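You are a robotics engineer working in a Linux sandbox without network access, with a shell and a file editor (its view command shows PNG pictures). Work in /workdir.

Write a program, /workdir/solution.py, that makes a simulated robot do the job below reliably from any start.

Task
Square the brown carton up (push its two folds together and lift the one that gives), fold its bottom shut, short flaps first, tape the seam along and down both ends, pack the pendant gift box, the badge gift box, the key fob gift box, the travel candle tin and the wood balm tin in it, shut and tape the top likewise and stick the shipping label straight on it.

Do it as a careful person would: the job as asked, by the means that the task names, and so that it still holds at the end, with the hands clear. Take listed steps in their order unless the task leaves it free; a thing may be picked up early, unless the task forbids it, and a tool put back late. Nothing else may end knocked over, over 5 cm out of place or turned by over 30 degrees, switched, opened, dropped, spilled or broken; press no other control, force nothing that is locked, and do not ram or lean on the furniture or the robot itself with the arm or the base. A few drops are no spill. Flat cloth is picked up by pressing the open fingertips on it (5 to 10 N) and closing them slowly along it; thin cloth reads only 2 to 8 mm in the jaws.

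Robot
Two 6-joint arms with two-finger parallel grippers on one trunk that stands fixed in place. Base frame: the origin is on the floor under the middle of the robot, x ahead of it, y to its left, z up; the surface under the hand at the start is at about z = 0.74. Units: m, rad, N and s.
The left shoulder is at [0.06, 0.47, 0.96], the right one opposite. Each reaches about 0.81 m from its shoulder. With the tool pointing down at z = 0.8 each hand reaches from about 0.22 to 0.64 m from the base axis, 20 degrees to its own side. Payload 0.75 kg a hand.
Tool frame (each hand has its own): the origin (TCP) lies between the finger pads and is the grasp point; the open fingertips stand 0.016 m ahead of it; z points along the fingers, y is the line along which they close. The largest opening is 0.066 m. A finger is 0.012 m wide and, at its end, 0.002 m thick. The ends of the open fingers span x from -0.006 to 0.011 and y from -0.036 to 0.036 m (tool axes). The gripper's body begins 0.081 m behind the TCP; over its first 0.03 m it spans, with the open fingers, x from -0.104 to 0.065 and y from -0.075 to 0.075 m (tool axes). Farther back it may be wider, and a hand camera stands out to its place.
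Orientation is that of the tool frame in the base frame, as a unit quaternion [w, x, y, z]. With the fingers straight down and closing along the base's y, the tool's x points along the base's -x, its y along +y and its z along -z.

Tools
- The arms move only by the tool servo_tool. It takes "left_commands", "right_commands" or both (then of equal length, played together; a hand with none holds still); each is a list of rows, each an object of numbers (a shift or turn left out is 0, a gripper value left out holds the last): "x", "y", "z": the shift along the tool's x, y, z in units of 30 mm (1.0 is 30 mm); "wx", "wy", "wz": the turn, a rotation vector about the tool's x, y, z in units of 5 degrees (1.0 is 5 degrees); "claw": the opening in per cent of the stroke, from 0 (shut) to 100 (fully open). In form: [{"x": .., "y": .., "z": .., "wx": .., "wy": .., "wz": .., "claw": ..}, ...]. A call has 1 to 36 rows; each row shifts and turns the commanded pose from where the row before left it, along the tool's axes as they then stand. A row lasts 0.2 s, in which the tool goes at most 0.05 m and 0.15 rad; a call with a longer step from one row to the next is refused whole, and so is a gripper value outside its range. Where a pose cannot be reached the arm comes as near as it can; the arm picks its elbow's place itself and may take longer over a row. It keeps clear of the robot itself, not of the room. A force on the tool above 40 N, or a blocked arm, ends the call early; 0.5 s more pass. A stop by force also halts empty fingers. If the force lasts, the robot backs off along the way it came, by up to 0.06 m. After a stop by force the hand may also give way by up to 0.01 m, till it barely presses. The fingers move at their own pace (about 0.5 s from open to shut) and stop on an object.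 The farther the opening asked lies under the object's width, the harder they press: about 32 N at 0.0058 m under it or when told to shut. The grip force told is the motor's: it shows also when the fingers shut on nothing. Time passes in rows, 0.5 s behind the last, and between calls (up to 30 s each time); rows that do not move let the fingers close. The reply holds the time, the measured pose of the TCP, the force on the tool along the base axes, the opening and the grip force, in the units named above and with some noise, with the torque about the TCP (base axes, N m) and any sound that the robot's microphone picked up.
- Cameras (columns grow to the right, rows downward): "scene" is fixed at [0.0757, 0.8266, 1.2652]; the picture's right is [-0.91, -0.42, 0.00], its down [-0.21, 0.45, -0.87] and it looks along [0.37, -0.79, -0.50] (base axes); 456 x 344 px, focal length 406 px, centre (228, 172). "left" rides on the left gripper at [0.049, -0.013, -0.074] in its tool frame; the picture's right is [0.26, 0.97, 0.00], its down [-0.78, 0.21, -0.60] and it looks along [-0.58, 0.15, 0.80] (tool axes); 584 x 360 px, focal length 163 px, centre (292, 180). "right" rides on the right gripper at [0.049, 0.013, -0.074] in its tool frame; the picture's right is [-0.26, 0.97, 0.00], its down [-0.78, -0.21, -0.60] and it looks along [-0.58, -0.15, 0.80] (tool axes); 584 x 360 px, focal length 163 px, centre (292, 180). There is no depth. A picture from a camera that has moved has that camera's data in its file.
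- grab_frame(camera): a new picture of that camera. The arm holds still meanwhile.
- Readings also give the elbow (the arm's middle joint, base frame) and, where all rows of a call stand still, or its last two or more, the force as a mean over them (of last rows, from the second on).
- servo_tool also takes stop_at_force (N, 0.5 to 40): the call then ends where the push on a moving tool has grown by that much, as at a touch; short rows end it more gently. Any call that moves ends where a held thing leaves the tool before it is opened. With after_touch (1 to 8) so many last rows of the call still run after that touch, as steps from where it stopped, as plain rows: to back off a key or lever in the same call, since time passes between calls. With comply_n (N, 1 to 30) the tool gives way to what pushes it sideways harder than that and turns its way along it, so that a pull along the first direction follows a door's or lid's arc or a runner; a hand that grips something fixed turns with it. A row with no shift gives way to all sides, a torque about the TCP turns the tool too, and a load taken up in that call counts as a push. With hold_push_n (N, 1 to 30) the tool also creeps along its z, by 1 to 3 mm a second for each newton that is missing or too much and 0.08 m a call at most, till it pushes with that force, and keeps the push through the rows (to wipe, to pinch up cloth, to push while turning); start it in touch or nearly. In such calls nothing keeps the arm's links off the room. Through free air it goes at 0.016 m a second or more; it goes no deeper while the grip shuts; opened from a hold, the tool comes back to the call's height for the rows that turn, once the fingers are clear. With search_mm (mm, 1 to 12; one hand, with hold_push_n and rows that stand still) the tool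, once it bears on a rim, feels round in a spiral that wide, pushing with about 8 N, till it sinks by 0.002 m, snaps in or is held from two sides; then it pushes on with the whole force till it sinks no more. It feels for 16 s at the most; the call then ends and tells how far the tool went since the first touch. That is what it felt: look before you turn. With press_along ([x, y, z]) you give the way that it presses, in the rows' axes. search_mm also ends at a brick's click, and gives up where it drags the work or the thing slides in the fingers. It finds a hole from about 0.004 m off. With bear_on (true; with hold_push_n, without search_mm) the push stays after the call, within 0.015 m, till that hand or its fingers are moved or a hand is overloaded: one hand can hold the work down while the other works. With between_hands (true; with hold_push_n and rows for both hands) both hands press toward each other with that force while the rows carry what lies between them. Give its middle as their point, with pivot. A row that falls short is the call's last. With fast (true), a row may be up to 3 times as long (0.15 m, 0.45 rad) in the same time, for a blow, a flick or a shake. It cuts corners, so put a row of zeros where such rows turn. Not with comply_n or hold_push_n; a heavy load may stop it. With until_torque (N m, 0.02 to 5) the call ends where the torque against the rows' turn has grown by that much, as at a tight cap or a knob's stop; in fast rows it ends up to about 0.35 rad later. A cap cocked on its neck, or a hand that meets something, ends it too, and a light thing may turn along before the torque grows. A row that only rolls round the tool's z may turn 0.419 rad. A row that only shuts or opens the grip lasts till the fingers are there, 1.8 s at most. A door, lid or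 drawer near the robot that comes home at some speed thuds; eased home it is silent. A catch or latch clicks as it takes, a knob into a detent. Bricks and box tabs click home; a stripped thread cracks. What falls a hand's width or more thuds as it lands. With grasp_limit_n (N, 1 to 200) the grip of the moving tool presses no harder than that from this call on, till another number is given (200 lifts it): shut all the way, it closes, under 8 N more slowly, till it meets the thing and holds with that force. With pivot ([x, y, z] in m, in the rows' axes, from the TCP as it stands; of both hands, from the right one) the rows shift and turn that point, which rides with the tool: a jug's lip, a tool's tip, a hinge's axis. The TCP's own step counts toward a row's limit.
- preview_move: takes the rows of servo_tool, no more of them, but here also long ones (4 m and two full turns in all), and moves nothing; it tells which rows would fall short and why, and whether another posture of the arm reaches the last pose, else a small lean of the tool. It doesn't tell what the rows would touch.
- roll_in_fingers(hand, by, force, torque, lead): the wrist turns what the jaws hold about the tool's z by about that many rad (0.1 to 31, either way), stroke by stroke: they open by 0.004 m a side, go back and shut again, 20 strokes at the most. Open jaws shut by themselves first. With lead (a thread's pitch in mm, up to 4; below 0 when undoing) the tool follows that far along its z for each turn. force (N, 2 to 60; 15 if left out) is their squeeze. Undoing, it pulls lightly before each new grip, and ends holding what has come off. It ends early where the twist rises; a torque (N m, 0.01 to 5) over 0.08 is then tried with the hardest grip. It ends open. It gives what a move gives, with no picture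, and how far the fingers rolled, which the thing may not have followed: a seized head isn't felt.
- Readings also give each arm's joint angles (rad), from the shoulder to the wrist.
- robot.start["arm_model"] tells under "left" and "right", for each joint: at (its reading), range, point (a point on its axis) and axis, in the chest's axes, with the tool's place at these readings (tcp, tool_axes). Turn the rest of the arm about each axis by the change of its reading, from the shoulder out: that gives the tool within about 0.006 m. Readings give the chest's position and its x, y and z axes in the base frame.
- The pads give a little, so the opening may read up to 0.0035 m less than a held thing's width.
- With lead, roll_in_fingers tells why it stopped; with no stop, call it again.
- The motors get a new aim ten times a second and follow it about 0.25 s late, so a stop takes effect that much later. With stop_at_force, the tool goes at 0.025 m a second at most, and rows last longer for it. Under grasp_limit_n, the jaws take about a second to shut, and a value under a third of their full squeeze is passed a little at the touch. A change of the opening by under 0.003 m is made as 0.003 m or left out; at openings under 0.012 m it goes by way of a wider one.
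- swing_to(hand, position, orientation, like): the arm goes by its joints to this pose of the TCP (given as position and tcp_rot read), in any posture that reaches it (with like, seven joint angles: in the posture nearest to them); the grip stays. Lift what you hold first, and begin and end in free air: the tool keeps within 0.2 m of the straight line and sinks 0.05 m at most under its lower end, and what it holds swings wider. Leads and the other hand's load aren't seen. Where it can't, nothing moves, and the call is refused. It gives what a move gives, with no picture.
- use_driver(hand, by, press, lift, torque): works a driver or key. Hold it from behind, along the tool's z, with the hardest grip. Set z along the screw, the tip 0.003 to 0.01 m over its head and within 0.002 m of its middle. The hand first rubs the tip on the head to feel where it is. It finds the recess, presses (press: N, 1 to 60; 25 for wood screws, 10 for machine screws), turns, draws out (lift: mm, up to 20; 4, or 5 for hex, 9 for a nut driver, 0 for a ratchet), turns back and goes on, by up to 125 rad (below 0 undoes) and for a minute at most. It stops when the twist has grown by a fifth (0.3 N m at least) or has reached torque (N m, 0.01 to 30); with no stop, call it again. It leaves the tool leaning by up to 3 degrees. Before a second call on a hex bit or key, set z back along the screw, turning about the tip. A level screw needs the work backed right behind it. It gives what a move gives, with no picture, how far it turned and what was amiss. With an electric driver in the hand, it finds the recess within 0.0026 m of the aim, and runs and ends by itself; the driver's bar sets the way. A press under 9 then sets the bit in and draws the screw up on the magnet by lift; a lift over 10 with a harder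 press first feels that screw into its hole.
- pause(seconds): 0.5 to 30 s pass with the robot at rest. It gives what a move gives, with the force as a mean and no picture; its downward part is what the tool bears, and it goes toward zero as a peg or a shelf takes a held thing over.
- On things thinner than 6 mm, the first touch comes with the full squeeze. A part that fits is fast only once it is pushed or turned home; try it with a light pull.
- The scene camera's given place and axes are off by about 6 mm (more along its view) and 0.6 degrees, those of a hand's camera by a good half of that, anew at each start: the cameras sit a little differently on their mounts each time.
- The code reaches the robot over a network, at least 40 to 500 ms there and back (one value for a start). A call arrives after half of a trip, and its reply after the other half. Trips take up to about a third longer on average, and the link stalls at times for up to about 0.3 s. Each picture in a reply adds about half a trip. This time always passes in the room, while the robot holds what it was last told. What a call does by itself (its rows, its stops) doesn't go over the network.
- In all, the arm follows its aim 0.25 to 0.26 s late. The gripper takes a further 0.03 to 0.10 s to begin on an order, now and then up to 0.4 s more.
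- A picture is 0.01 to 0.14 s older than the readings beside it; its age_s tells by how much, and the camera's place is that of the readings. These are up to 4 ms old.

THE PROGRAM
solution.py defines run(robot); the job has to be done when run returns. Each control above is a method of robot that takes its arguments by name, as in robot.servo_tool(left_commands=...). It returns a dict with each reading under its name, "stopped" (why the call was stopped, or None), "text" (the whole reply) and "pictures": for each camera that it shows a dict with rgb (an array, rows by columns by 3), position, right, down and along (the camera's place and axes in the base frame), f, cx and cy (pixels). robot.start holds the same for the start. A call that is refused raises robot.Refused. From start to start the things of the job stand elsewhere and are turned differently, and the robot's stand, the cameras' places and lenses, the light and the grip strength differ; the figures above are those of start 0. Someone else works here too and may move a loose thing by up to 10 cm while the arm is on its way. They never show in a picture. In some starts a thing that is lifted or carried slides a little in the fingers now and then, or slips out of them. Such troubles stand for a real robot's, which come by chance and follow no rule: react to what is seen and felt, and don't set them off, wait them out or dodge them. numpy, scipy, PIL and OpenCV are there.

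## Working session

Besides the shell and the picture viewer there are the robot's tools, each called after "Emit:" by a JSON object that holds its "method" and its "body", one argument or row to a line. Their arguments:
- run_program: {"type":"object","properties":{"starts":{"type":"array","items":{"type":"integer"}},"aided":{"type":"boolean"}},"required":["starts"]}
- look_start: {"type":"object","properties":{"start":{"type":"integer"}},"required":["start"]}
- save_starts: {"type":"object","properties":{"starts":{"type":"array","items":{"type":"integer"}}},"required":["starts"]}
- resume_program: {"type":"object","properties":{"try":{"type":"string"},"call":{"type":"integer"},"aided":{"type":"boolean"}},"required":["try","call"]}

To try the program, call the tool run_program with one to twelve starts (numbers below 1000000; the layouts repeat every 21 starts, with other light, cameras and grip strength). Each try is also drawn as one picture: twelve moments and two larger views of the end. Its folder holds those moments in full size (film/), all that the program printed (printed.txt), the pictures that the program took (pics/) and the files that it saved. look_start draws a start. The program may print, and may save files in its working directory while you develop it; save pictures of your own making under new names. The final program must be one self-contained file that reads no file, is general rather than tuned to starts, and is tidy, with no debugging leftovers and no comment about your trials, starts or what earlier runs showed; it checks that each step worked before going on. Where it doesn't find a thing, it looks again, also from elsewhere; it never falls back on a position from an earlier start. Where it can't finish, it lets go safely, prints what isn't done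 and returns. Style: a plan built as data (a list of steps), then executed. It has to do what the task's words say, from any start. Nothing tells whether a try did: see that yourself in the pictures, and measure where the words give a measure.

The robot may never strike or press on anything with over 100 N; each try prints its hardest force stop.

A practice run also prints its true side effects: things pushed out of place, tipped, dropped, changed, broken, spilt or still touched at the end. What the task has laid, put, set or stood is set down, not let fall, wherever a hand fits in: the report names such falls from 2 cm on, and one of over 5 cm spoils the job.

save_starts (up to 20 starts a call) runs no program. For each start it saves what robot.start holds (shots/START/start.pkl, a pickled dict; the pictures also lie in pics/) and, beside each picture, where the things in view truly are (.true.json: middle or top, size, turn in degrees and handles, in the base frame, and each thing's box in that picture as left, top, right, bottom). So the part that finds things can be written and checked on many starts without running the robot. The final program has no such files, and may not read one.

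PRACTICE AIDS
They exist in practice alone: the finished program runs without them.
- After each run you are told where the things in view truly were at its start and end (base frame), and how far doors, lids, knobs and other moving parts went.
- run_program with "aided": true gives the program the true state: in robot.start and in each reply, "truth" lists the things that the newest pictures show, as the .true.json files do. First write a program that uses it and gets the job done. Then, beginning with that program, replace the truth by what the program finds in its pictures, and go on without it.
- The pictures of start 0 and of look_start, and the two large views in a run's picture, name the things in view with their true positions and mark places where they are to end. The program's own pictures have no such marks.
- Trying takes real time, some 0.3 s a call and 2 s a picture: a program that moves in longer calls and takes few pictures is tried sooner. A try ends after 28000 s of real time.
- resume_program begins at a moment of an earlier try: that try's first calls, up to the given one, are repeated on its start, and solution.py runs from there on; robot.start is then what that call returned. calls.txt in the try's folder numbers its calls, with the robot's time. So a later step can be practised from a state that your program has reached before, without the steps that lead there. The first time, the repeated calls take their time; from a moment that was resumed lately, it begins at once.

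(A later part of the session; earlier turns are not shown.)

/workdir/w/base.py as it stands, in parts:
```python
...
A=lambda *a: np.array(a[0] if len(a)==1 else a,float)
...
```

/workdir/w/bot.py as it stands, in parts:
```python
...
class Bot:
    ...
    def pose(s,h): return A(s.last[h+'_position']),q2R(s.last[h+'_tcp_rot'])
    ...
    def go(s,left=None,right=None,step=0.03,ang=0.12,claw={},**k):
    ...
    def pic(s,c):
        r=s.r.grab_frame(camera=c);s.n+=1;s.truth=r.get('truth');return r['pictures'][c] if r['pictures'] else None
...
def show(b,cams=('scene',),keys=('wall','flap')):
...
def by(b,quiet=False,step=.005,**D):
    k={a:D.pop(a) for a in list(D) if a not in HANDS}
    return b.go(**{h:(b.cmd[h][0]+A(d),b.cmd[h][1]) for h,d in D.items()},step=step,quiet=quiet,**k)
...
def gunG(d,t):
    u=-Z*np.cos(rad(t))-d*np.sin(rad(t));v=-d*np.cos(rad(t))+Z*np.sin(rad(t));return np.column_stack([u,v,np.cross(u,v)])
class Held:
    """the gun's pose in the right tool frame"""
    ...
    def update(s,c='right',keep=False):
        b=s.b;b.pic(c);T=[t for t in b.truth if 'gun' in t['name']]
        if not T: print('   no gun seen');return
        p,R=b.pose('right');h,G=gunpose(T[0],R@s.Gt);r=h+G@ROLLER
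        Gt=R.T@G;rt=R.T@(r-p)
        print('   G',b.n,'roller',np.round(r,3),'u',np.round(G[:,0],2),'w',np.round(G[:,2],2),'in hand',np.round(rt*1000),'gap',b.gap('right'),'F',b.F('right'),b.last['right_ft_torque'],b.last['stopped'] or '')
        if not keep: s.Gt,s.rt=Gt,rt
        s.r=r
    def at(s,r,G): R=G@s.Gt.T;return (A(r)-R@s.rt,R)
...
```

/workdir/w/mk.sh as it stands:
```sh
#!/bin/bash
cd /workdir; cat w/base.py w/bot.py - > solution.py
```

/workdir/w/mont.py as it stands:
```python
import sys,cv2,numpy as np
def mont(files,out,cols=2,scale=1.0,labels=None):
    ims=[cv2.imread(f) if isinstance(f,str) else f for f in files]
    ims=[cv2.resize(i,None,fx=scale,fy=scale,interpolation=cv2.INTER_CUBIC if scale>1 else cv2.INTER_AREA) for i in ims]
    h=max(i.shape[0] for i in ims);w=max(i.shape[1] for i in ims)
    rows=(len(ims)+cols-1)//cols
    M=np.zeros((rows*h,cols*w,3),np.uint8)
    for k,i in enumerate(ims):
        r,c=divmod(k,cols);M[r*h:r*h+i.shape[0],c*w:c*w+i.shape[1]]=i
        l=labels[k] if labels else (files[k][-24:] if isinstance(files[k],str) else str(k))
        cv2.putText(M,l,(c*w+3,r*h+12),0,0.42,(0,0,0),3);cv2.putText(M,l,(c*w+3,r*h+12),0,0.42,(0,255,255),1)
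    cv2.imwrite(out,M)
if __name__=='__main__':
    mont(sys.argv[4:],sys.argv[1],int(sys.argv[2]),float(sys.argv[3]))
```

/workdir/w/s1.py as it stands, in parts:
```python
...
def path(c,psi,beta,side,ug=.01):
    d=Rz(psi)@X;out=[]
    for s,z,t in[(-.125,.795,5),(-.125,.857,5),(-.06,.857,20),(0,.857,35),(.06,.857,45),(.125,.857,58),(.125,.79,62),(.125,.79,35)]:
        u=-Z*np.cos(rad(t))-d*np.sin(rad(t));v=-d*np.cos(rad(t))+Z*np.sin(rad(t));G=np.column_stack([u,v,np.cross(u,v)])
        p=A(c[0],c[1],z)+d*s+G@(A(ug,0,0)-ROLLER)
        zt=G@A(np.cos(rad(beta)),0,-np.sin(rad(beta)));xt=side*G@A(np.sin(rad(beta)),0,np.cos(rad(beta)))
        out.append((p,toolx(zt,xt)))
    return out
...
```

Emit:
{"method": "run_program", "body": {
  "starts": [14],
  "aided": true
}}

```text
start 14: the program ran to its end; ended at 52 s after 34 calls; force stops 0; side effects: order carton left is still touched; order gun is still touched; picture: runs/021_start14/film.png
truly, at the start (base frame, m): brown carton middle [0.425, 0.105, 0.742], turned -90.0 degrees; pendant gift box middle [0.31, 0.295, 0.753], turned -86.0 degrees; brown carton inside top [0.38, 0.105, 0.818], turned -90.0 degrees; badge gift box middle [0.315, 0.39, 0.756], turned -96.0 degrees; key fob gift box middle [0.395, 0.3, 0.751], turned -93.0 degrees; travel candle tin middle [0.405, 0.4, 0.759], turned -90.0 degrees; wood balm tin middle [0.435, -0.39, 0.752], turned -90.0 degrees; shipping label middle [0.54, 0.34, 0.815], turned -90.0 degrees; brown carton back bottom flap middle [0.336, -0.045, 0.751], turned to 0.0 degrees (shut 90.0, open 0.0); brown carton right bottom flap middle [0.34, -0.08, 0.744], turned to -0.0 degrees (shut 90.0, open 0.0); brown carton front bottom flap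 middle [0.336, 0.105, 0.742], turned to 0.0 degrees (shut 90.0, open 0.0); brown carton back wall middle [0.425, -0.045, 0.751], turned to 178.0 degrees (shut 90.0, open 0.0); brown carton left bottom flap middle [0.34, 0.14, 0.748], turned to 0.0 degrees (shut 90.0, open 0.0); brown carton left wall middle [0.425, 0.14, 0.748], turned to 2.0 degrees (shut 90.0, open 0.0); brown carton back top flap middle [0.514, -0.045, 0.751], turned to 0.0 degrees (shut 90.0, open 0.0); label feeder middle [0.566, 0.34, 0.777], turned -90.0 degrees
truly, at the end (base frame, m): pendant gift box middle [0.31, 0.295, 0.753], turned -86.0 degrees; brown carton inside top [0.386, 0.095, 0.818], turned -89.0 degrees; badge gift box middle [0.315, 0.39, 0.756], turned -96.0 degrees; key fob gift box middle [0.395, 0.3, 0.751], turned -93.0 degrees; travel candle tin middle [0.405, 0.4, 0.759], turned -90.0 degrees; wood balm tin middle [0.435, -0.39, 0.752], turned -90.0 degrees; shipping label middle [0.54, 0.34, 0.815], turned -90.0 degrees; brown carton left wall middle [0.43, 0.131, 0.748], turned to 2.0 degrees (shut 90.0, open 0.0); red tape gun middle [0.359, -0.085, 0.943], turned -1.0 degrees; brown carton front bottom flap middle [0.342, 0.095, 0.742], turned to 0.0 degrees (shut 90.0, open 0.0); brown carton left top flap middle [0.515, 0.132, 0.748], turned to 0.0 degrees (shut 90.0, open 0.0); brown carton left bottom flap middle [0.345, 0.13, 0.748], turned to 0.0 degrees (shut 90.0, open 0.0); brown carton back wall middle [0.433, -0.054, 0.751], turned to 178.0 degrees (shut 90.0, open 0.0); brown carton back top flap middle [0.521, -0.053, 0.751], turned to 0.5 degrees (shut 90.0, open 0.0); brown carton back bottom flap middle [0.344, -0.055, 0.751], turned to 0.0 degrees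 (shut 90.0, open 0.0); brown carton right bottom flap middle [0.348, -0.09, 0.744], turned to -0.0 degrees (shut 90.0, open 0.0)
truly, parts that move: brown carton back bottom flap turns from 90 (shut) to 0 (open) degrees: 0 at the start, 0 to 0 on the way, 0 at the end; brown carton right bottom flap turns from 90 (shut) to 0 (open) degrees: -0 at the start, -0 to -0 on the way, -0 at the end; brown carton front bottom flap turns from 90 (shut) to 0 (open) degrees: 0 at the start, 0 to 0 on the way, 0 at the end; brown carton back wall turns from 90 (shut) to 0 (open) degrees: 178 at the start, 178 to 178 on the way, 178 at the end; brown carton left bottom flap turns from 90 (shut) to 0 (open) degrees: 0 at the start, 0 to 0 on the way, 0 at the end; brown carton left wall turns from 90 (shut) to 0 (open) degrees: 2 at the start, 2 to 2 on the way, 2 at the end; brown carton back top flap turns from 90 (shut) to 0 (open) degrees: 0 at the start, 0 to 0.6 on the way, 0.5 at the end; brown carton right wall turns from 90 (shut) to 0 (open) degrees: 2 at the start, 2 to 2 on the way, 2 at the end
  fix {'right': array([-0.4, -0.8, -2.2])}
   G 9 roller [ 0.613 -0.314  0.842] u [ 0.79  0.14 -0.6 ] w [0.58 0.16 0.8 ] in hand [-166.  -24.   98.] gap 0.0218 F [-0.3  0.6 -9.1] [-0.04, 0.09, 0.0] 
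   G 11 roller [ 0.488 -0.201  0.842] u [ 0.46 -0.01 -0.89] w [ 0.02 -1.    0.02] in hand [-167.  -30.   98.] gap 0.0218 F [ 8.5  2.4 -4.3] [0.01, 0.26, 0.26] 
[0.342 0.03  1.993 1.302 0.777 0.946]
   G 14 roller [ 0.509 -0.082  0.783] u [ 0.47  0.   -0.88] w [-0. -1. -0.] in hand [-166.  -30.   97.] gap 0.0218 F [-5.  -3.5 -1.7] [0.05, 0.29, 0.15] 
   G 17 roller [ 0.515 -0.077  0.77 ] u [ 0.48  0.01 -0.88] w [-0.   -1.   -0.02] in hand [-165.  -31.   98.] gap 0.0218 F [ 0.7  0.2 -1.4] [-0.1, 0.16, -0.11] 
   G 19 roller [ 0.517 -0.076  0.765] u [ 0.49  0.01 -0.87] w [-0.   -1.   -0.02] in hand [-165.  -32.   97.] gap 0.0218 F [1.2 0.4 1. ] [-0.24, 0.06, -0.15] 
   G 21 roller [ 0.521 -0.077  0.765] u [ 0.51  0.01 -0.86] w [ 0.02 -1.   -0.  ] in hand [-166.  -33.   94.] gap 0.0218 F [-0.7  0.1  6.1] [-0.3, -0.18, -0.16] 
   G 23 roller [ 0.53  -0.076  0.764] u [ 0.55  0.   -0.84] w [ 0. -1.  0.] in hand [-167.  -28.   94.] gap 0.0218 F [-1.3  0.3  6.9] [-0.26, -0.36, -0.13] 
   G 25 roller [ 0.522 -0.077  0.763] u [ 0.64  0.01 -0.77] w [ 0.01 -1.    0.  ] in hand [-165.   -7.   99.] gap 0.0227 F [5.6 3.4 0.8] [0.12, -0.6, 0.19] 
   G 27 roller [ 0.473 -0.077  0.764] u [ 0.65  0.01 -0.76] w [ 0.01 -1.    0.  ] in hand [-165.   -6.   98.] gap 0.0227 F [5.4 3.3 0.6] [0.12, -0.6, 0.18] 
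   G 29 roller [ 0.412 -0.076  0.764] u [ 0.65  0.01 -0.76] w [ 0.01 -1.    0.  ] in hand [-164.   -6.   98.] gap 0.0227 F [5.3 3.5 0.4] [0.11, -0.58, 0.15] 
   G 32 roller [ 0.377 -0.083  0.794] u [ 0.5  -0.   -0.87] w [-0.04 -1.   -0.02] in hand [-164.  -23.  100.] gap 0.0218 F [ 2.1 -0.2 -8.7] [0.23, 0.31, 0.14] 
   >> 34 lewa 2; frbo 0; leto 0; lebo 0; bawa 178; bato 0.5; babo 0; ribo -0
       {'name': 'shipping label', 'centre': [0.54, 0.34, 0.815], 'size': [0.076, 0.114, 0.0], 'yaw': -90.0, 'tilt': 0}
       {'name': 'red tape gun', 'centre': [0.359, -0.085, 0.943], 'size': [0.307, 0.125, 0.058], 'yaw': -1.0, 'tilt': 91, 'handles': [[0.297, -0.084, 1.015]]}
```

```bash
cd /workdir; python3 - <<'E'
import cv2,sys,glob,os
sys.path.insert(0,'w')
from mont import mont
fs=sorted(glob.glob('runs/021_start14/pics/*.png'))[3:];print([os.path.basename(f) for f in fs])
fs=[fs[i] for i in(2,3,-5,-4,-3,-2,-1)]
mont([cv2.imread(f) if 'scene' in f else cv2.imread(f)[::-1,::-1].copy() for f in fs],'w/a.png',3,1.0,[f[-14:] for f in fs])
E
```

```text
['011_right.png', '014_right.png', '018_right.png', '019_left.png', '021_right.png', '024_right.png', '026_right.png', '028_right.png', '031_right.png', '033_right.png', '036_right.png', '037_left.png', '039_right.png', '040_left.png', '042_scene.png']
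```

View /workdir/w/a.png

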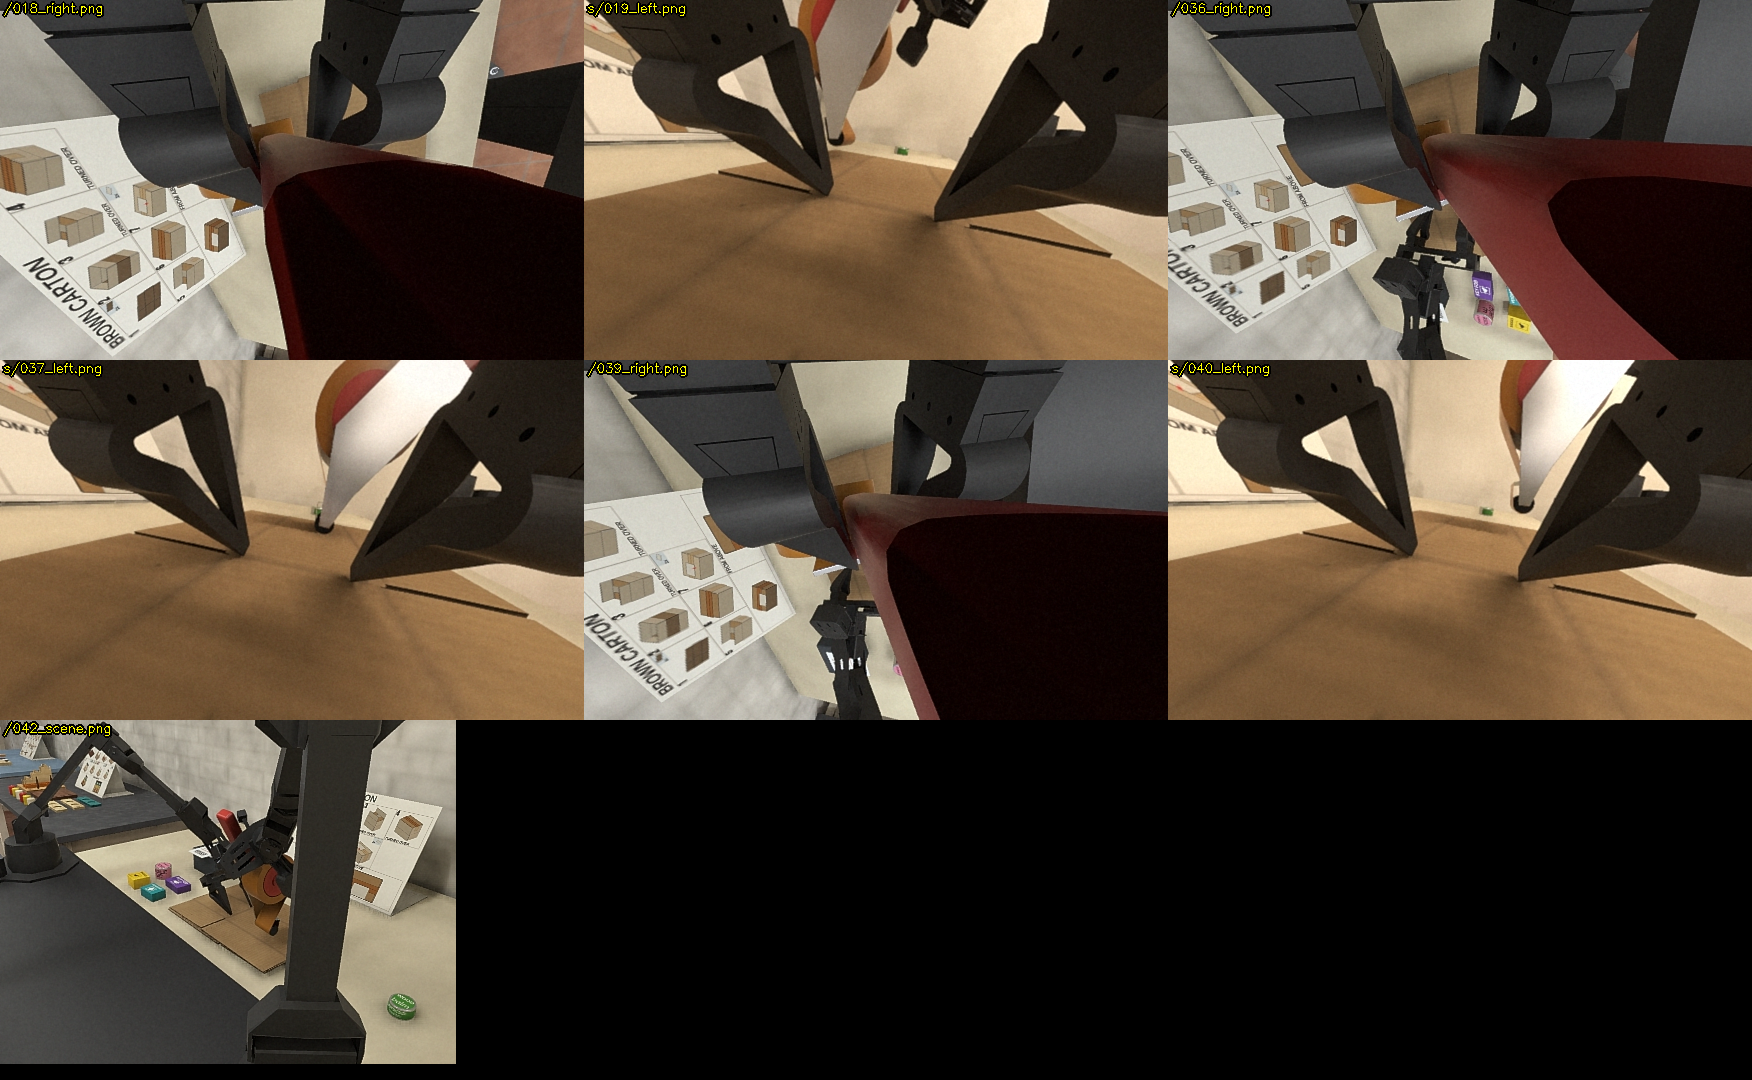

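```bash
cd /workdir; python3 - <<'E'
import cv2,numpy as np
def crop(f,x,y,w,h,s,rot=True):
    i=cv2.imread(f);i=i[::-1,::-1] if rot else i
    return cv2.resize(np.ascontiguousarray(i[y:y+h,x:x+w]),None,fx=s,fy=s,interpolation=cv2.INTER_CUBIC)
a=[crop('runs/021_start14/pics/037_left.png',280,100,100,90,5),crop('runs/021_start14/pics/040_left.png',305,85,100,90,5),crop('runs/021_start14/pics/042_scene.png',220,145,100,90,5,False)]
b=[crop('runs/005_start4/pics/015_right.png',255,200,100,90,5),crop('runs/005_start4/pics/006_right.png',290,205,100,90,5),crop('runs/005_start4/pics/010_right.png',235,245,100,90,5)]
cv2.imwrite('w/a.png',np.vstack([np.hstack(a),np.hstack(b)]))
E
```

```text
(no output)
```

View /workdir/w/a.png

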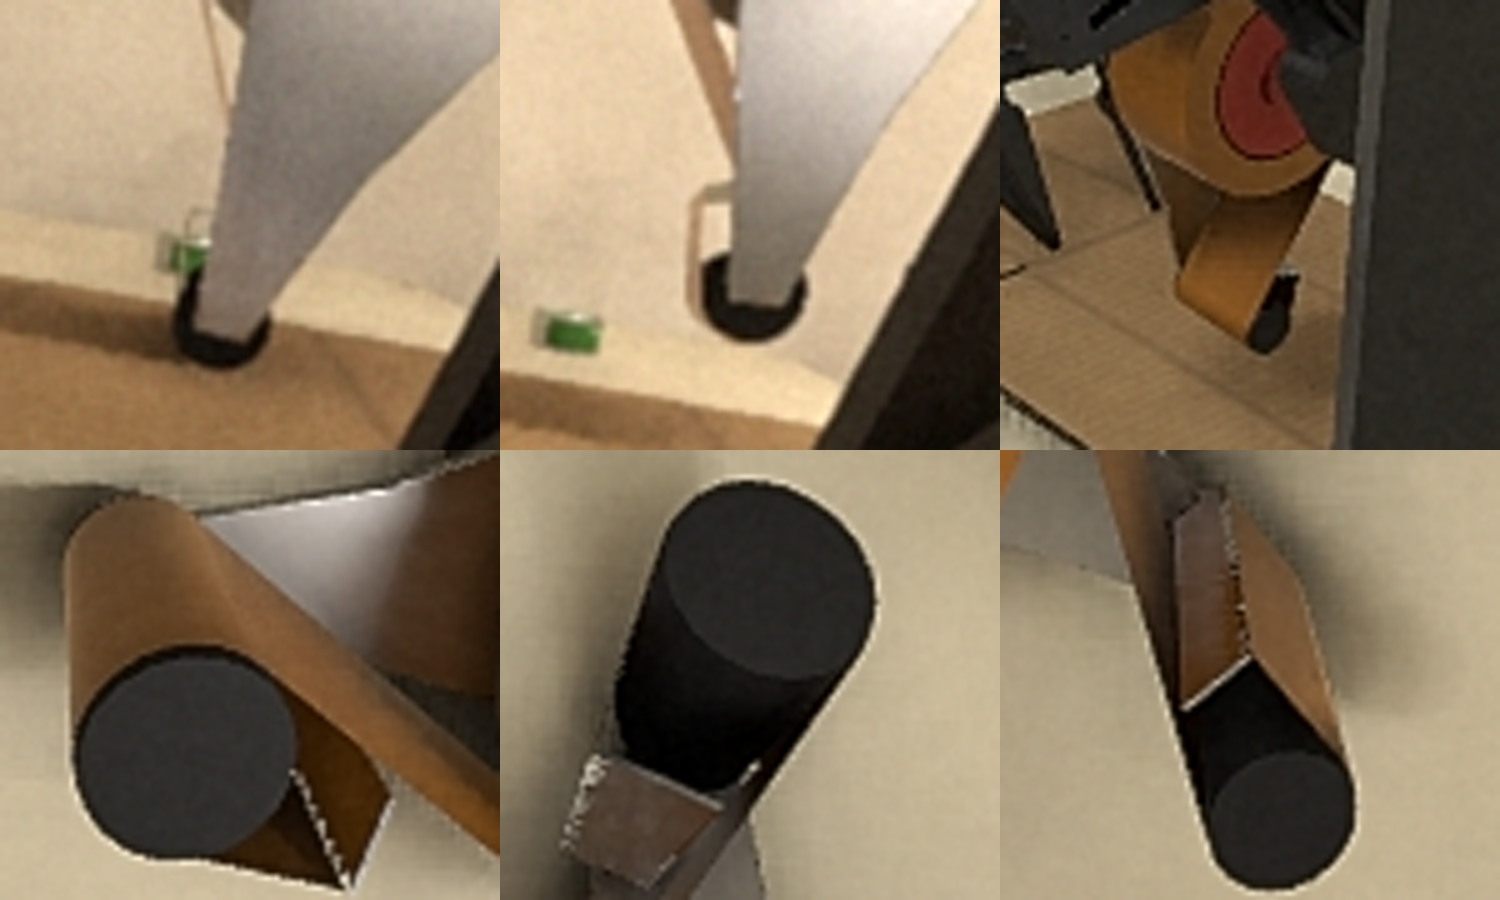

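```bash
cd /workdir; ls runs/021_start14/film; cat runs/021_start14/calls.txt | cut -c1-110 | tail -22; python3 - <<'E'
import cv2,numpy as np,glob
fs=sorted(glob.glob('/workdir/runs/021_start14/film/*.png'))
print([cv2.imread(f).shape for f in fs])
def crop(f,x,y,w,h,s,rot=True):
    i=cv2.imread(f);i=i[::-1,::-1] if rot else i
    return cv2.resize(np.ascontiguousarray(i[y:y+h,x:x+w]),None,fx=s,fy=s,interpolation=cv2.INTER_CUBIC)
a=[crop('/workdir/runs/021_start14/pics/042_scene.png',160,130,160,130,4,False),crop('/workdir/runs/021_start14/pics/040_left.png',220,90,160,130,4)]
cv2.imwrite('/workdir/w/a.png',np.hstack(a))
E
```

```text
00_0s.png
01_6s.png
02_14s.png
03_23s.png
04_29s.png
05_34s.png
06_34s.png
07_40s.png
08_46s.png
09_51s.png
10_51s.png
11_52s.png
13 29.0 s servo_tool
14 29.4 s grab_frame
15 30.1 s grab_frame
16 32.2 s servo_tool
17 32.7 s grab_frame
18 34.2 s servo_tool
19 34.7 s grab_frame
20 36.2 s servo_tool
21 36.7 s grab_frame
22 38.2 s servo_tool
23 38.6 s grab_frame
24 40.3 s servo_tool
25 40.8 s grab_frame
26 42.9 s servo_tool
27 43.3 s grab_frame
28 45.7 s servo_tool
29 46.2 s grab_frame
30 46.9 s grab_frame
31 49.7 s servo_tool
32 50.1 s grab_frame
33 50.7 s grab_frame
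34 51.4 s grab_frame
[(400, 640, 3), (400, 640, 3), (400, 640, 3), (400, 640, 3), (400, 640, 3), (400, 640, 3), (400, 640, 3), (400, 640, 3), (400, 640, 3), (400, 640, 3), (400, 640, 3), (400, 640, 3)]
```

View /workdir/w/a.png

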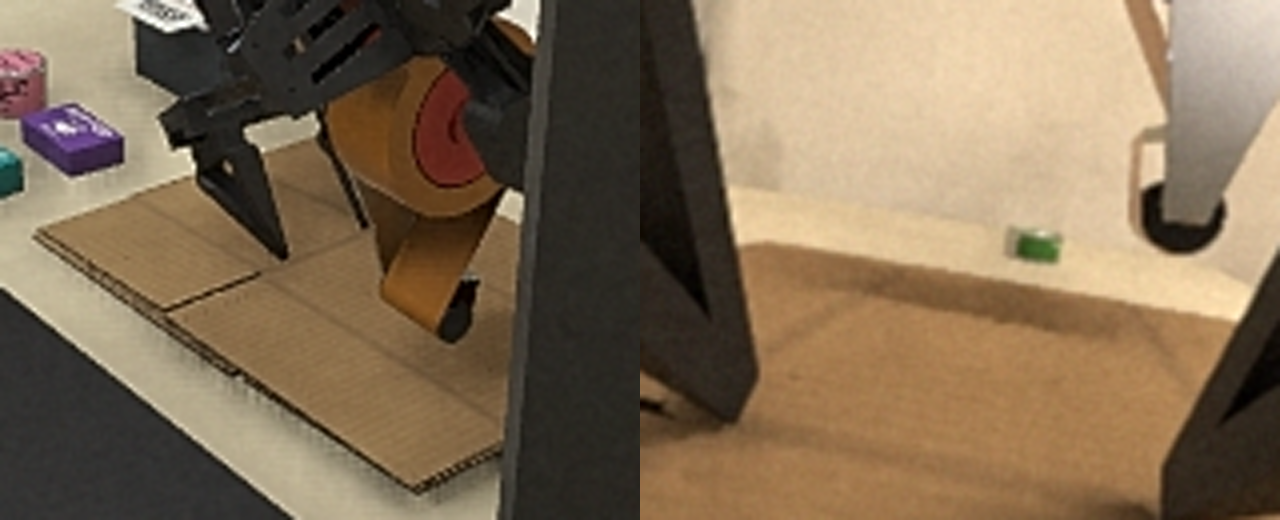

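```bash
cd /workdir; w/mk.sh <<'E'
def run(robot):
    b=Bot(robot);d=-X
    R=b.pose('right')[1];g=Held(b,R.T@gunG(d,30))
    for t,x0 in((0,.47),(-28,.42),(55,.5)):
        G=gunG(d,t);g.update()
        b.go(right=g.at(A(x0,-.08,.79),G),quiet=True);g.update()
        b.go(right=g.at(A(x0,-.08,.745 if t else .738),G),quiet=True,step=.005);g.update(keep=True)
        by(b,right=[-.07,0,0],quiet=True);g.update(keep=True)
        by(b,right=[0,0,.07],quiet=True,step=.01);g.update('left',keep=True)
        b.pic('scene')
E
```

```text
(no output)
```

Emit:
{"method": "resume_program", "body": {
  "try": "021_start14",
  "call": 13,
  "aided": true
}}

```text
start 14: the program ran to its end; ended at 76 s after 31 calls; force stops 0; side effects: order carton left is still touched; order gun is still touched; picture: runs/022_start14/film.png
truly, at the start (base frame, m): brown carton middle [0.425, 0.105, 0.742], turned -90.0 degrees; pendant gift box middle [0.31, 0.295, 0.753], turned -86.0 degrees; brown carton inside top [0.38, 0.105, 0.818], turned -90.0 degrees; badge gift box middle [0.315, 0.39, 0.756], turned -96.0 degrees; key fob gift box middle [0.395, 0.3, 0.751], turned -93.0 degrees; travel candle tin middle [0.405, 0.4, 0.759], turned -90.0 degrees; wood balm tin middle [0.435, -0.39, 0.752], turned -90.0 degrees; shipping label middle [0.54, 0.34, 0.815], turned -90.0 degrees; brown carton back bottom flap middle [0.336, -0.045, 0.751], turned to 0.0 degrees (shut 90.0, open 0.0); brown carton right bottom flap middle [0.34, -0.08, 0.744], turned to -0.0 degrees (shut 90.0, open 0.0); brown carton front bottom flap middle [0.336, 0.105, 0.742], turned to 0.0 degrees (shut 90.0, open 0.0); brown carton back wall middle [0.425, -0.045, 0.751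], turned to 178.0 degrees (shut 90.0, open 0.0); brown carton left bottom flap middle [0.34, 0.14, 0.748], turned to 0.0 degrees (shut 90.0, open 0.0); brown carton left wall middle [0.425, 0.14, 0.748], turned to 2.0 degrees (shut 90.0, open 0.0); brown carton back top flap middle [0.514, -0.045, 0.751], turned to 0.0 degrees (shut 90.0, open 0.0); label feeder middle [0.566, 0.34, 0.777], turned -90.0 degrees
truly, at the end (base frame, m): pendant gift box middle [0.31, 0.295, 0.753], turned -86.0 degrees; brown carton inside top [0.387, 0.094, 0.818], turned -89.0 degrees; badge gift box middle [0.315, 0.39, 0.756], turned -96.0 degrees; key fob gift box middle [0.395, 0.3, 0.751], turned -93.0 degrees; travel candle tin middle [0.405, 0.4, 0.759], turned -90.0 degrees; wood balm tin middle [0.435, -0.39, 0.752], turned -90.0 degrees; shipping label middle [0.54, 0.34, 0.815], turned -90.0 degrees; brown carton left wall middle [0.431, 0.13, 0.748], turned to 2.0 degrees (shut 90.0, open 0.0); red tape gun middle [0.363, -0.083, 0.931], turned 0.0 degrees; brown carton front bottom flap middle [0.343, 0.093, 0.742], turned to 0.1 degrees (shut 90.0, open 0.0); brown carton left top flap middle [0.516, 0.131, 0.748], turned to 0.0 degrees (shut 90.0, open 0.0); brown carton left bottom flap middle [0.346, 0.129, 0.748], turned to 0.0 degrees (shut 90.0, open 0.0); brown carton back wall middle [0.434, -0.055, 0.751], turned to 178.0 degrees (shut 90.0, open 0.0); brown carton back top flap middle [0.522, -0.054, 0.751], turned to 0.5 degrees (shut 90.0, open 0.0); brown carton back bottom flap middle [0.345, -0.056, 0.751], turned to 0.5 degrees (shut 90.0, open 0.0); brown carton right bottom flap middle [0.349, -0.092, 0.744], turned to -0.1 degrees (shut 90.0,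 open 0.0)
truly, parts that move: brown carton back bottom flap turns from 90 (shut) to 0 (open) degrees: 0 at the start, 0 to 0.5 on the way, 0.5 at the end; brown carton right bottom flap turns from 90 (shut) to 0 (open) degrees: -0 at the start, -0.1 to -0 on the way, -0.1 at the end; brown carton front bottom flap turns from 90 (shut) to 0 (open) degrees: 0 at the start, 0 to 0.1 on the way, 0.1 at the end; brown carton back wall turns from 90 (shut) to 0 (open) degrees: 178 at the start, 178 to 178 on the way, 178 at the end; brown carton left bottom flap turns from 90 (shut) to 0 (open) degrees: 0 at the start, 0 to 0 on the way, 0 at the end; brown carton left wall turns from 90 (shut) to 0 (open) degrees: 2 at the start, 2 to 2 on the way, 2 at the end; brown carton back top flap turns from 90 (shut) to 0 (open) degrees: 0 at the start, 0 to 0.5 on the way, 0.5 at the end; brown carton front top flap turns from 90 (shut) to 0 (open) degrees: 0 at the start, 0 to 0 on the way, 0 at the end
 [ 0.381 -0.089  0.798] u [-0.1  -0.04 -0.99] w [ 0.04 -1.    0.03] in hand [-166.  -47.   94.] gap 0.0227 F [ 0.6  1.  -8.9] [0.08, 0.02, -0.18] 
   G 12 roller [ 0.384 -0.089  0.798] u [-0.09 -0.04 -0.99] w [ 0.03 -1.    0.03] in hand [-165.  -44.   94.] gap 0.0227 F [ 0.6  1.  -8.9] [0.08, 0.02, -0.18] 
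   G 14 roller [ 0.432 -0.077  0.78 ] u [-0.42 -0.01 -0.91] w [-0.02 -1.    0.02] in hand [-167.  -37.  100.] gap 0.022 F [-13.7  -6.   -3.6] [0.1, -0.16, -0.16] 
   G 16 roller [ 0.408 -0.075  0.773] u [-0.57 -0.01 -0.82] w [-0.08 -0.99  0.07] in hand [-168.  -53.   94.] gap 0.0233 F [-10.2  -4.4   3.3] [0.09, 0.67, -0.15] 
   G 18 roller [ 0.329 -0.085  0.773] u [-0.63 -0.07 -0.77] w [-0.09 -0.98  0.16] in hand [-169.  -64.   85.] gap 0.0242 F [11.3  3.6  0.4] [0.06, 0.93, 0.16] 
   G 20 roller [ 0.351 -0.086  0.796] u [-0.47 -0.03 -0.88] w [-0.03 -1.    0.05] in hand [-170.  -37.   99.] gap 0.022 F [ 1.5  0.7 -8.4] [0.13, -0.14, -0.18] 
   G 22 roller [ 0.351 -0.086  0.796] u [-0.47 -0.03 -0.88] w [-0.02 -1.    0.05] in hand [-170.  -37.   99.] gap 0.022 F [ 1.5  0.7 -8.4] [0.13, -0.14, -0.18] 
   G 24 roller [ 0.484 -0.072  0.787] u [ 0.79  0.03 -0.61] w [ 0.04 -1.   -0.  ] in hand [-154.  -50.   96.] gap 0.0221 F [ 1.7  2.  -1.3] [-0.15, 0.36, 0.02] 
   G 26 roller [ 0.513 -0.077  0.76 ] u [ 0.86  0.   -0.51] w [ 0. -1.  0.] in hand [-154.  -41.   97.] gap 0.0218 F [-3.6 -3.3  2. ] [-0.03, -0.05, 0.03] 
  !! right row 10 reach 0.283 [ 0.96  0.37  2.37  3.07  0.89 -1.  ]
  !! right row 11 reach 0.280 [ 0.97  0.36  2.38  3.09  0.9  -1.01]
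  !! right row 12 reach 0.278 [ 0.99  0.36  2.39  3.11  0.9  -1.02]
  !! right row 13 reach 0.275 [ 1.    0.36  2.4   3.13  0.91 -1.02]
   G 28 roller [ 0.461 -0.077  0.76 ] u [ 0.88  0.01 -0.47] w [ 0.02 -1.    0.02] in hand [-154.  -35.   99.] gap 0.0217 F [ 4.3  3.9 -4.8] [-0.15, -0.24, 0.07] 
  !! right row 0 reach 0.274 [ 1.    0.32  2.4   3.12  0.87 -1.02]
  !! right row 1 reach 0.274 [ 1.    0.28  2.4   3.12  0.84 -1.02]
  !! right row 2 reach 0.275 [ 1.    0.25  2.4   3.12  0.8  -1.02]
  !! right row 3 reach 0.275 [ 1.    0.21  2.4   3.12  0.76 -1.02]
  !! right row 4 reach 0.276 [ 1.    0.18  2.39  3.12  0.72 -1.02]
  !! right row 5 reach 0.278 [ 1.    0.14  2.39  3.12  0.68 -1.02]
  !! right row 6 reach 0.279 [ 1.    0.11  2.38  3.12  0.65 -1.02]
   G 30 roller [ 0.45  -0.084  0.811] u [ 0.86 -0.01 -0.52] w [-0.01 -1.    0.  ] in hand [-156.  -34.   99.] gap 0.0217 F [  1.2   1.4 -10.6] [0.2, 0.23, -0.05]
```

```bash
cd /workdir; head -12 runs/022_start14/printed.txt | cut -c1-200; python3 - <<'E'
import cv2,numpy as np,glob
def crop(f,x,y,w,h,s,rot=True):
    i=cv2.imread(f);i=i[::-1,::-1] if rot else i
    return cv2.resize(np.ascontiguousarray(i[y:y+h,x:x+w]),None,fx=s,fy=s,interpolation=cv2.INTER_CUBIC)
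S=sorted(glob.glob('/workdir/runs/022_start14/pics/*scene.png'))[-3:];L=sorted(glob.glob('/workdir/runs/022_start14/pics/*left.png'))[-3:]
cv2.imwrite('/workdir/w/a.png',np.vstack([np.hstack([crop(f,160,130,160,130,3,False) for f in S]),np.hstack([crop(f,230,80,160,130,3) for f in L])]))
E
```

```text
   G 1 roller [ 0.509 -0.082  0.783] u [ 0.47 -0.   -0.88] w [ 0. -1.  0.] in hand [-167.  -30.   97.] gap 0.0218 F [-4.  -4.5 -2.7] [0.08, 0.25, 0.2] 
   G 2 roller [ 0.508 -0.082  0.784] u [ 0.47  0.   -0.88] w [-0. -1. -0.] in hand [-166.  -32.   96.] gap 0.0218 F [-4.  -4.5 -2.7] [0.08, 0.25, 0.2] 
   G 4 roller [ 0.476 -0.076  0.787] u [ 0.02 -0.   -1.  ] w [-0.05 -1.    0.  ] in hand [-167.  -28.  102.] gap 0.0218 F [-8.2 -4.7 -5.4] [0.13, 0.01, -0.17] 
   G 6 roller [ 0.475 -0.076  0.77 ] u [-0.02  0.   -1.  ] w [-0. -1. -0.] in hand [-170.  -37.   93.] gap 0.0218 F [-3.1 -2.3 12.9] [-0.07, 0.2, -0.11] 
   G 8 roller [ 0.388 -0.077  0.771] u [-0.12 -0.01 -0.99] w [-0.06 -1.    0.02] in hand [-168.  -50.   88.] gap 0.023 F [ 5.7  3.  11.2] [0.11, 0.8, 0.14] 
   G 10 roller [ 0.381 -0.089  0.798] u [-0.1  -0.04 -0.99] w [ 0.04 -1.    0.03] in hand [-166.  -47.   94.] gap 0.0227 F [ 0.6  1.  -8.9] [0.08, 0.02, -0.18] 
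   G 12 roller [ 0.384 -0.089  0.798] u [-0.09 -0.04 -0.99] w [ 0.03 -1.    0.03] in hand [-165.  -44.   94.] gap 0.0227 F [ 0.6  1.  -8.9] [0.08, 0.02, -0.18] 
   G 14 roller [ 0.432 -0.077  0.78 ] u [-0.42 -0.01 -0.91] w [-0.02 -1.    0.02] in hand [-167.  -37.  100.] gap 0.022 F [-13.7  -6.   -3.6] [0.1, -0.16, -0.16] 
   G 16 roller [ 0.408 -0.075  0.773] u [-0.57 -0.01 -0.82] w [-0.08 -0.99  0.07] in hand [-168.  -53.   94.] gap 0.0233 F [-10.2  -4.4   3.3] [0.09, 0.67, -0.15] 
   G 18 roller [ 0.329 -0.085  0.773] u [-0.63 -0.07 -0.77] w [-0.09 -0.98  0.16] in hand [-169.  -64.   85.] gap 0.0242 F [11.3  3.6  0.4] [0.06, 0.93, 0.16] 
   G 20 roller [ 0.351 -0.086  0.796] u [-0.47 -0.03 -0.88] w [-0.03 -1.    0.05] in hand [-170.  -37.   99.] gap 0.022 F [ 1.5  0.7 -8.4] [0.13, -0.14, -0.18] 
   G 22 roller [ 0.351 -0.086  0.796] u [-0.47 -0.03 -0.88] w [-0.02 -1.    0.05] in hand [-170.  -37.   99.] gap 0.022 F [ 1.5  0.7 -8.4] [0.13, -0.14, -0.18] 
```

View /workdir/w/a.png

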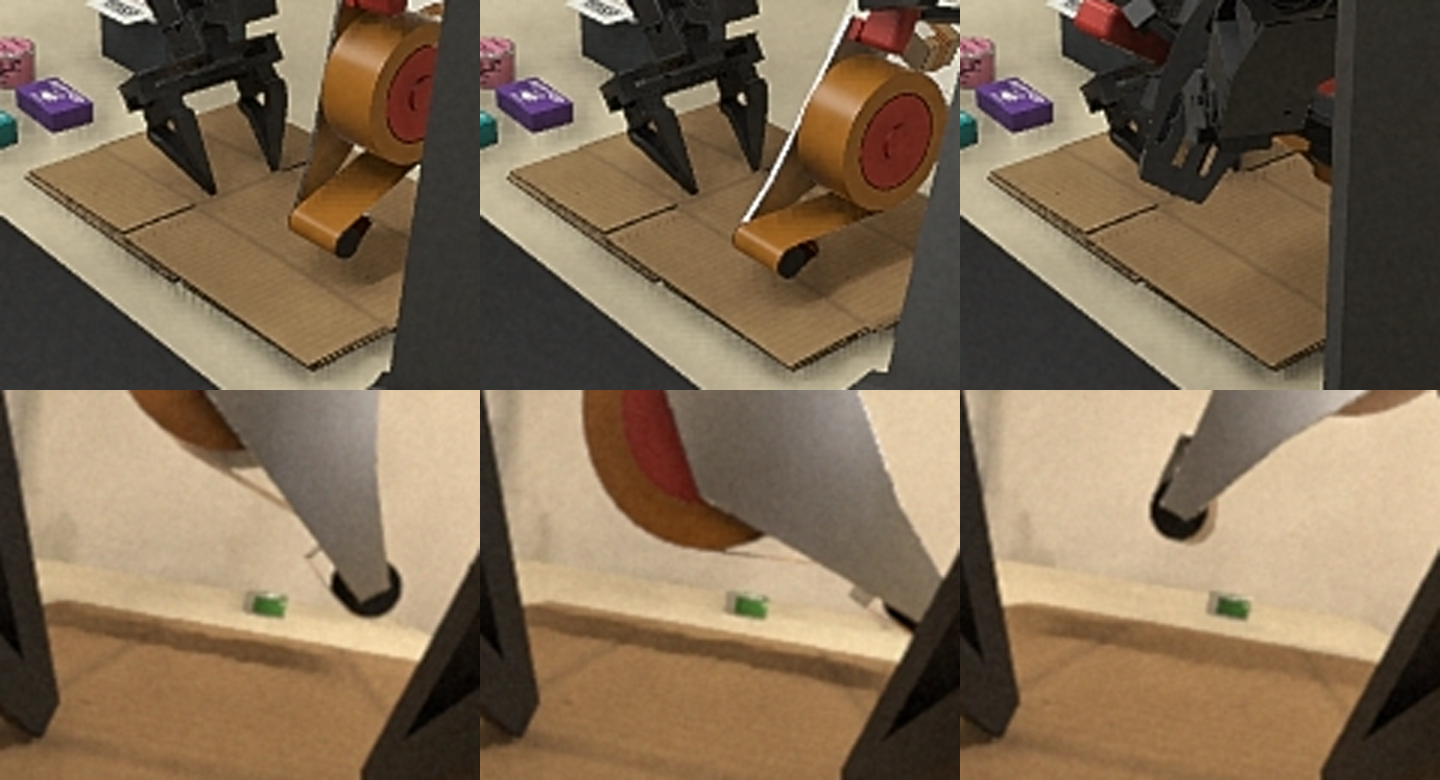

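```bash
cd /workdir; w/mk.sh <<'E'
def run(robot):
    b=Bot(robot);d=-X
    R=b.pose('right')[1];g=Held(b,R.T@gunG(d,30))
    by(b,left=[0,0,.1],step=.03,quiet=True);by(b,left=[-.05,.25,0],step=.04,quiet=True)
    for t,x0 in((30,.425),(10,.40)):
        G=gunG(d,t)
        b.go(right=g.at(A(x0,.13,.80),G),quiet=True);g.update()
        b.go(right=g.at(A(x0,.13,.735),G),quiet=True,step=.005);g.update(keep=True)
        robot.pause(seconds=2)
        by(b,right=[-.06,0,0],quiet=True);g.update(keep=True)
        by(b,right=[0,0,.09],quiet=True,step=.01);g.update('left',keep=True)
        show(b,('scene',),())
E
```

```text
(no output)
```

Emit:
{"method": "resume_program", "body": {
  "try": "021_start14",
  "call": 13,
  "aided": true
}}

```text
start 14: the program ran to its end; ended at 69 s after 23 calls; force stops 0; side effects: order gun is still touched; picture: runs/023_start14/film.png
truly, at the start (base frame, m): brown carton middle [0.425, 0.105, 0.742], turned -90.0 degrees; pendant gift box middle [0.31, 0.295, 0.753], turned -86.0 degrees; brown carton inside top [0.38, 0.105, 0.818], turned -90.0 degrees; badge gift box middle [0.315, 0.39, 0.756], turned -96.0 degrees; key fob gift box middle [0.395, 0.3, 0.751], turned -93.0 degrees; travel candle tin middle [0.405, 0.4, 0.759], turned -90.0 degrees; wood balm tin middle [0.435, -0.39, 0.752], turned -90.0 degrees; shipping label middle [0.54, 0.34, 0.815], turned -90.0 degrees; brown carton back bottom flap middle [0.336, -0.045, 0.751], turned to 0.0 degrees (shut 90.0, open 0.0); brown carton right bottom flap middle [0.34, -0.08, 0.744], turned to -0.0 degrees (shut 90.0, open 0.0); brown carton front bottom flap middle [0.336, 0.105, 0.742], turned to 0.0 degrees (shut 90.0, open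 0.0); brown carton back wall middle [0.425, -0.045, 0.751], turned to 178.0 degrees (shut 90.0, open 0.0); brown carton left bottom flap middle [0.34, 0.14, 0.748], turned to 0.0 degrees (shut 90.0, open 0.0); brown carton left wall middle [0.425, 0.14, 0.748], turned to 2.0 degrees (shut 90.0, open 0.0); brown carton back top flap middle [0.514, -0.045, 0.751], turned to 0.0 degrees (shut 90.0, open 0.0); label feeder middle [0.566, 0.34, 0.777], turned -90.0 degrees
truly, at the end (base frame, m): brown carton middle [0.428, 0.1, 0.742], turned -89.0 degrees; pendant gift box middle [0.31, 0.295, 0.753], turned -86.0 degrees; brown carton inside top [0.383, 0.099, 0.818], turned -89.0 degrees; badge gift box middle [0.315, 0.39, 0.756], turned -96.0 degrees; key fob gift box middle [0.395, 0.3, 0.751], turned -93.0 degrees; travel candle tin middle [0.405, 0.4, 0.759], turned -90.0 degrees; wood balm tin middle [0.435, -0.39, 0.752], turned -90.0 degrees; shipping label middle [0.54, 0.34, 0.815], turned -90.0 degrees; red tape gun middle [0.296, 0.117, 0.902], turned -30.0 degrees; brown carton left bottom flap middle [0.343, 0.134, 0.748], turned to 0.4 degrees (shut 90.0, open 0.0); label feeder middle [0.566, 0.34, 0.777], turned -90.0 degrees; brown carton front bottom flap middle [0.339, 0.099, 0.742], turned to 0.0 degrees (shut 90.0, open 0.0); brown carton left wall middle [0.428, 0.135, 0.748], turned to 2.0 degrees (shut 90.0, open 0.0); brown carton left top flap middle [0.512, 0.136, 0.748], turned to 0.0 degrees (shut 90.0, open 0.0); brown carton back bottom flap middle [0.341, -0.051, 0.751], turned to 0.0 degrees (shut 90.0, open 0.0); brown carton front top flap middle [0.517, 0.101, 0.742], turned to 0.0 degrees (shut 90.0, open 0.0)
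truly, parts that move: brown carton back bottom flap turns from 90 (shut) to 0 (open) degrees: 0 at the start, 0 to 0 on the way, 0 at the end; brown carton right bottom flap turns from 90 (shut) to 0 (open) degrees: -0 at the start, -0 to -0 on the way, -0 at the end; brown carton front bottom flap turns from 90 (shut) to 0 (open) degrees: 0 at the start, 0 to 0 on the way, 0 at the end; brown carton back wall turns from 90 (shut) to 0 (open) degrees: 178 at the start, 178 to 178 on the way, 178 at the end; brown carton left bottom flap turns from 90 (shut) to 0 (open) degrees: 0 at the start, 0 to 0.4 on the way, 0.4 at the end; brown carton left wall turns from 90 (shut) to 0 (open) degrees: 2 at the start, 2 to 2 on the way, 2 at the end; brown carton back top flap turns from 90 (shut) to 0 (open) degrees: 0 at the start, 0 to 0 on the way, 0 at the end; brown carton front top flap turns from 90 (shut) to 0 (open) degrees: 0 at the start, 0 to 0 on the way, 0 at the end
   G 1 roller [ 0.509 -0.082  0.783] u [ 0.47 -0.   -0.88] w [ 0. -1.  0.] in hand [-167.  -30.   97.] gap 0.0218 F [-4.  -4.5 -2.7] [0.08, 0.25, 0.2] 
   G 5 roller [0.424 0.135 0.8  ] u [ 0.51  0.02 -0.86] w [ 0.01 -1.   -0.02] in hand [-158.  -26.  101.] gap 0.0218 F [-5.6 -6.4 -3.6] [0.17, 0.15, -0.09] 
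   G 7 roller [0.448 0.134 0.762] u [ 0.61 -0.01 -0.79] w [ 0.   -1.    0.02] in hand [-162.  -17.   97.] gap 0.0218 F [0.1 0.  5.5] [-0.11, -0.37, 0.28] 
  !! right row 9 reach 0.485 [ 1.16  0.63  1.48  3.07  0.05 -0.43]
   G 9 roller [0.422 0.126 0.761] u [ 0.71 -0.01 -0.7 ] w [ 0.04 -1.    0.05] in hand [-162.    4.   98.] gap 0.0239 F [2.4 6.9 3.2] [-0.09, -0.86, 0.04] 
  !! right row 8 reach 0.499 [ 1.18  0.49  1.4   3.06 -0.17 -0.41]
   G 11 roller [0.409 0.12  0.761] u [ 0.68 -0.03 -0.73] w [ 0.03 -1.    0.07] in hand [-163.    4.   98.] gap 0.0238 F [ 1.2  2.  -3. ] [0.31, -0.42, 0.07] 
   >> 12 C [0.428, 0.1, 0.742] yaw -89.0 tilt 0; lebo 0; frbo 0; lewa 2; leto 0; babo 0; frto 0
   G 14 roller [0.409 0.12  0.762] u [ 0.68 -0.03 -0.73] w [ 0.03 -1.    0.07] in hand [-162.    5.   98.] gap 0.0238 F [ 1.   0.6 -1.5] [0.23, -0.34, 0.02] 
   G 16 roller [0.446 0.128 0.762] u [ 0.77 -0.04 -0.64] w [ 0.09 -0.98  0.17] in hand [-168.   37.   75.] gap 0.0281 F [-4.6 -4.1 14.9] [-0.2, -1.79, -0.14] 
   G 18 roller [0.438 0.108 0.761] u [ 0.88 -0.12 -0.45] w [ 0.01 -0.97  0.26] in hand [-163.   76.   59.] gap 0.0385 F [4.2 7.1 8.9] [-0.36, -2.19, 0.23] 
   G 20 roller [0.329 0.066 0.767] u [ 0.59 -0.33 -0.74] w [-0.11 -0.94  0.33] in hand [-184.   29.   40.] gap 0.0264 F [ 1.6  6.9 -4. ] [0.04, -0.19, 0.14] 
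   >> 21 C [0.428, 0.1, 0.742] yaw -89.0 tilt 0; lebo 0.4; frbo 0; lewa 2; leto 0; babo 0; frto 0
```

```bash
cd /workdir; python3 - <<'E'
import cv2,numpy as np,glob
def crop(f,x,y,w,h,s,rot=True):
    i=cv2.imread(f);i=i[::-1,::-1] if rot else i
    return cv2.resize(np.ascontiguousarray(i[y:y+h,x:x+w]),None,fx=s,fy=s,interpolation=cv2.INTER_CUBIC)
S=sorted(glob.glob('/workdir/runs/023_start14/pics/*scene.png'))[-2:];L=sorted(glob.glob('/workdir/runs/023_start14/pics/*left.png'))[-2:]
cv2.imwrite('/workdir/w/a.png',np.vstack([np.hstack([crop(f,120,90,200,150,3,False) for f in S]),np.hstack([crop(f,210,60,200,150,3) for f in L])]))
E
```

```text
(no output)
```

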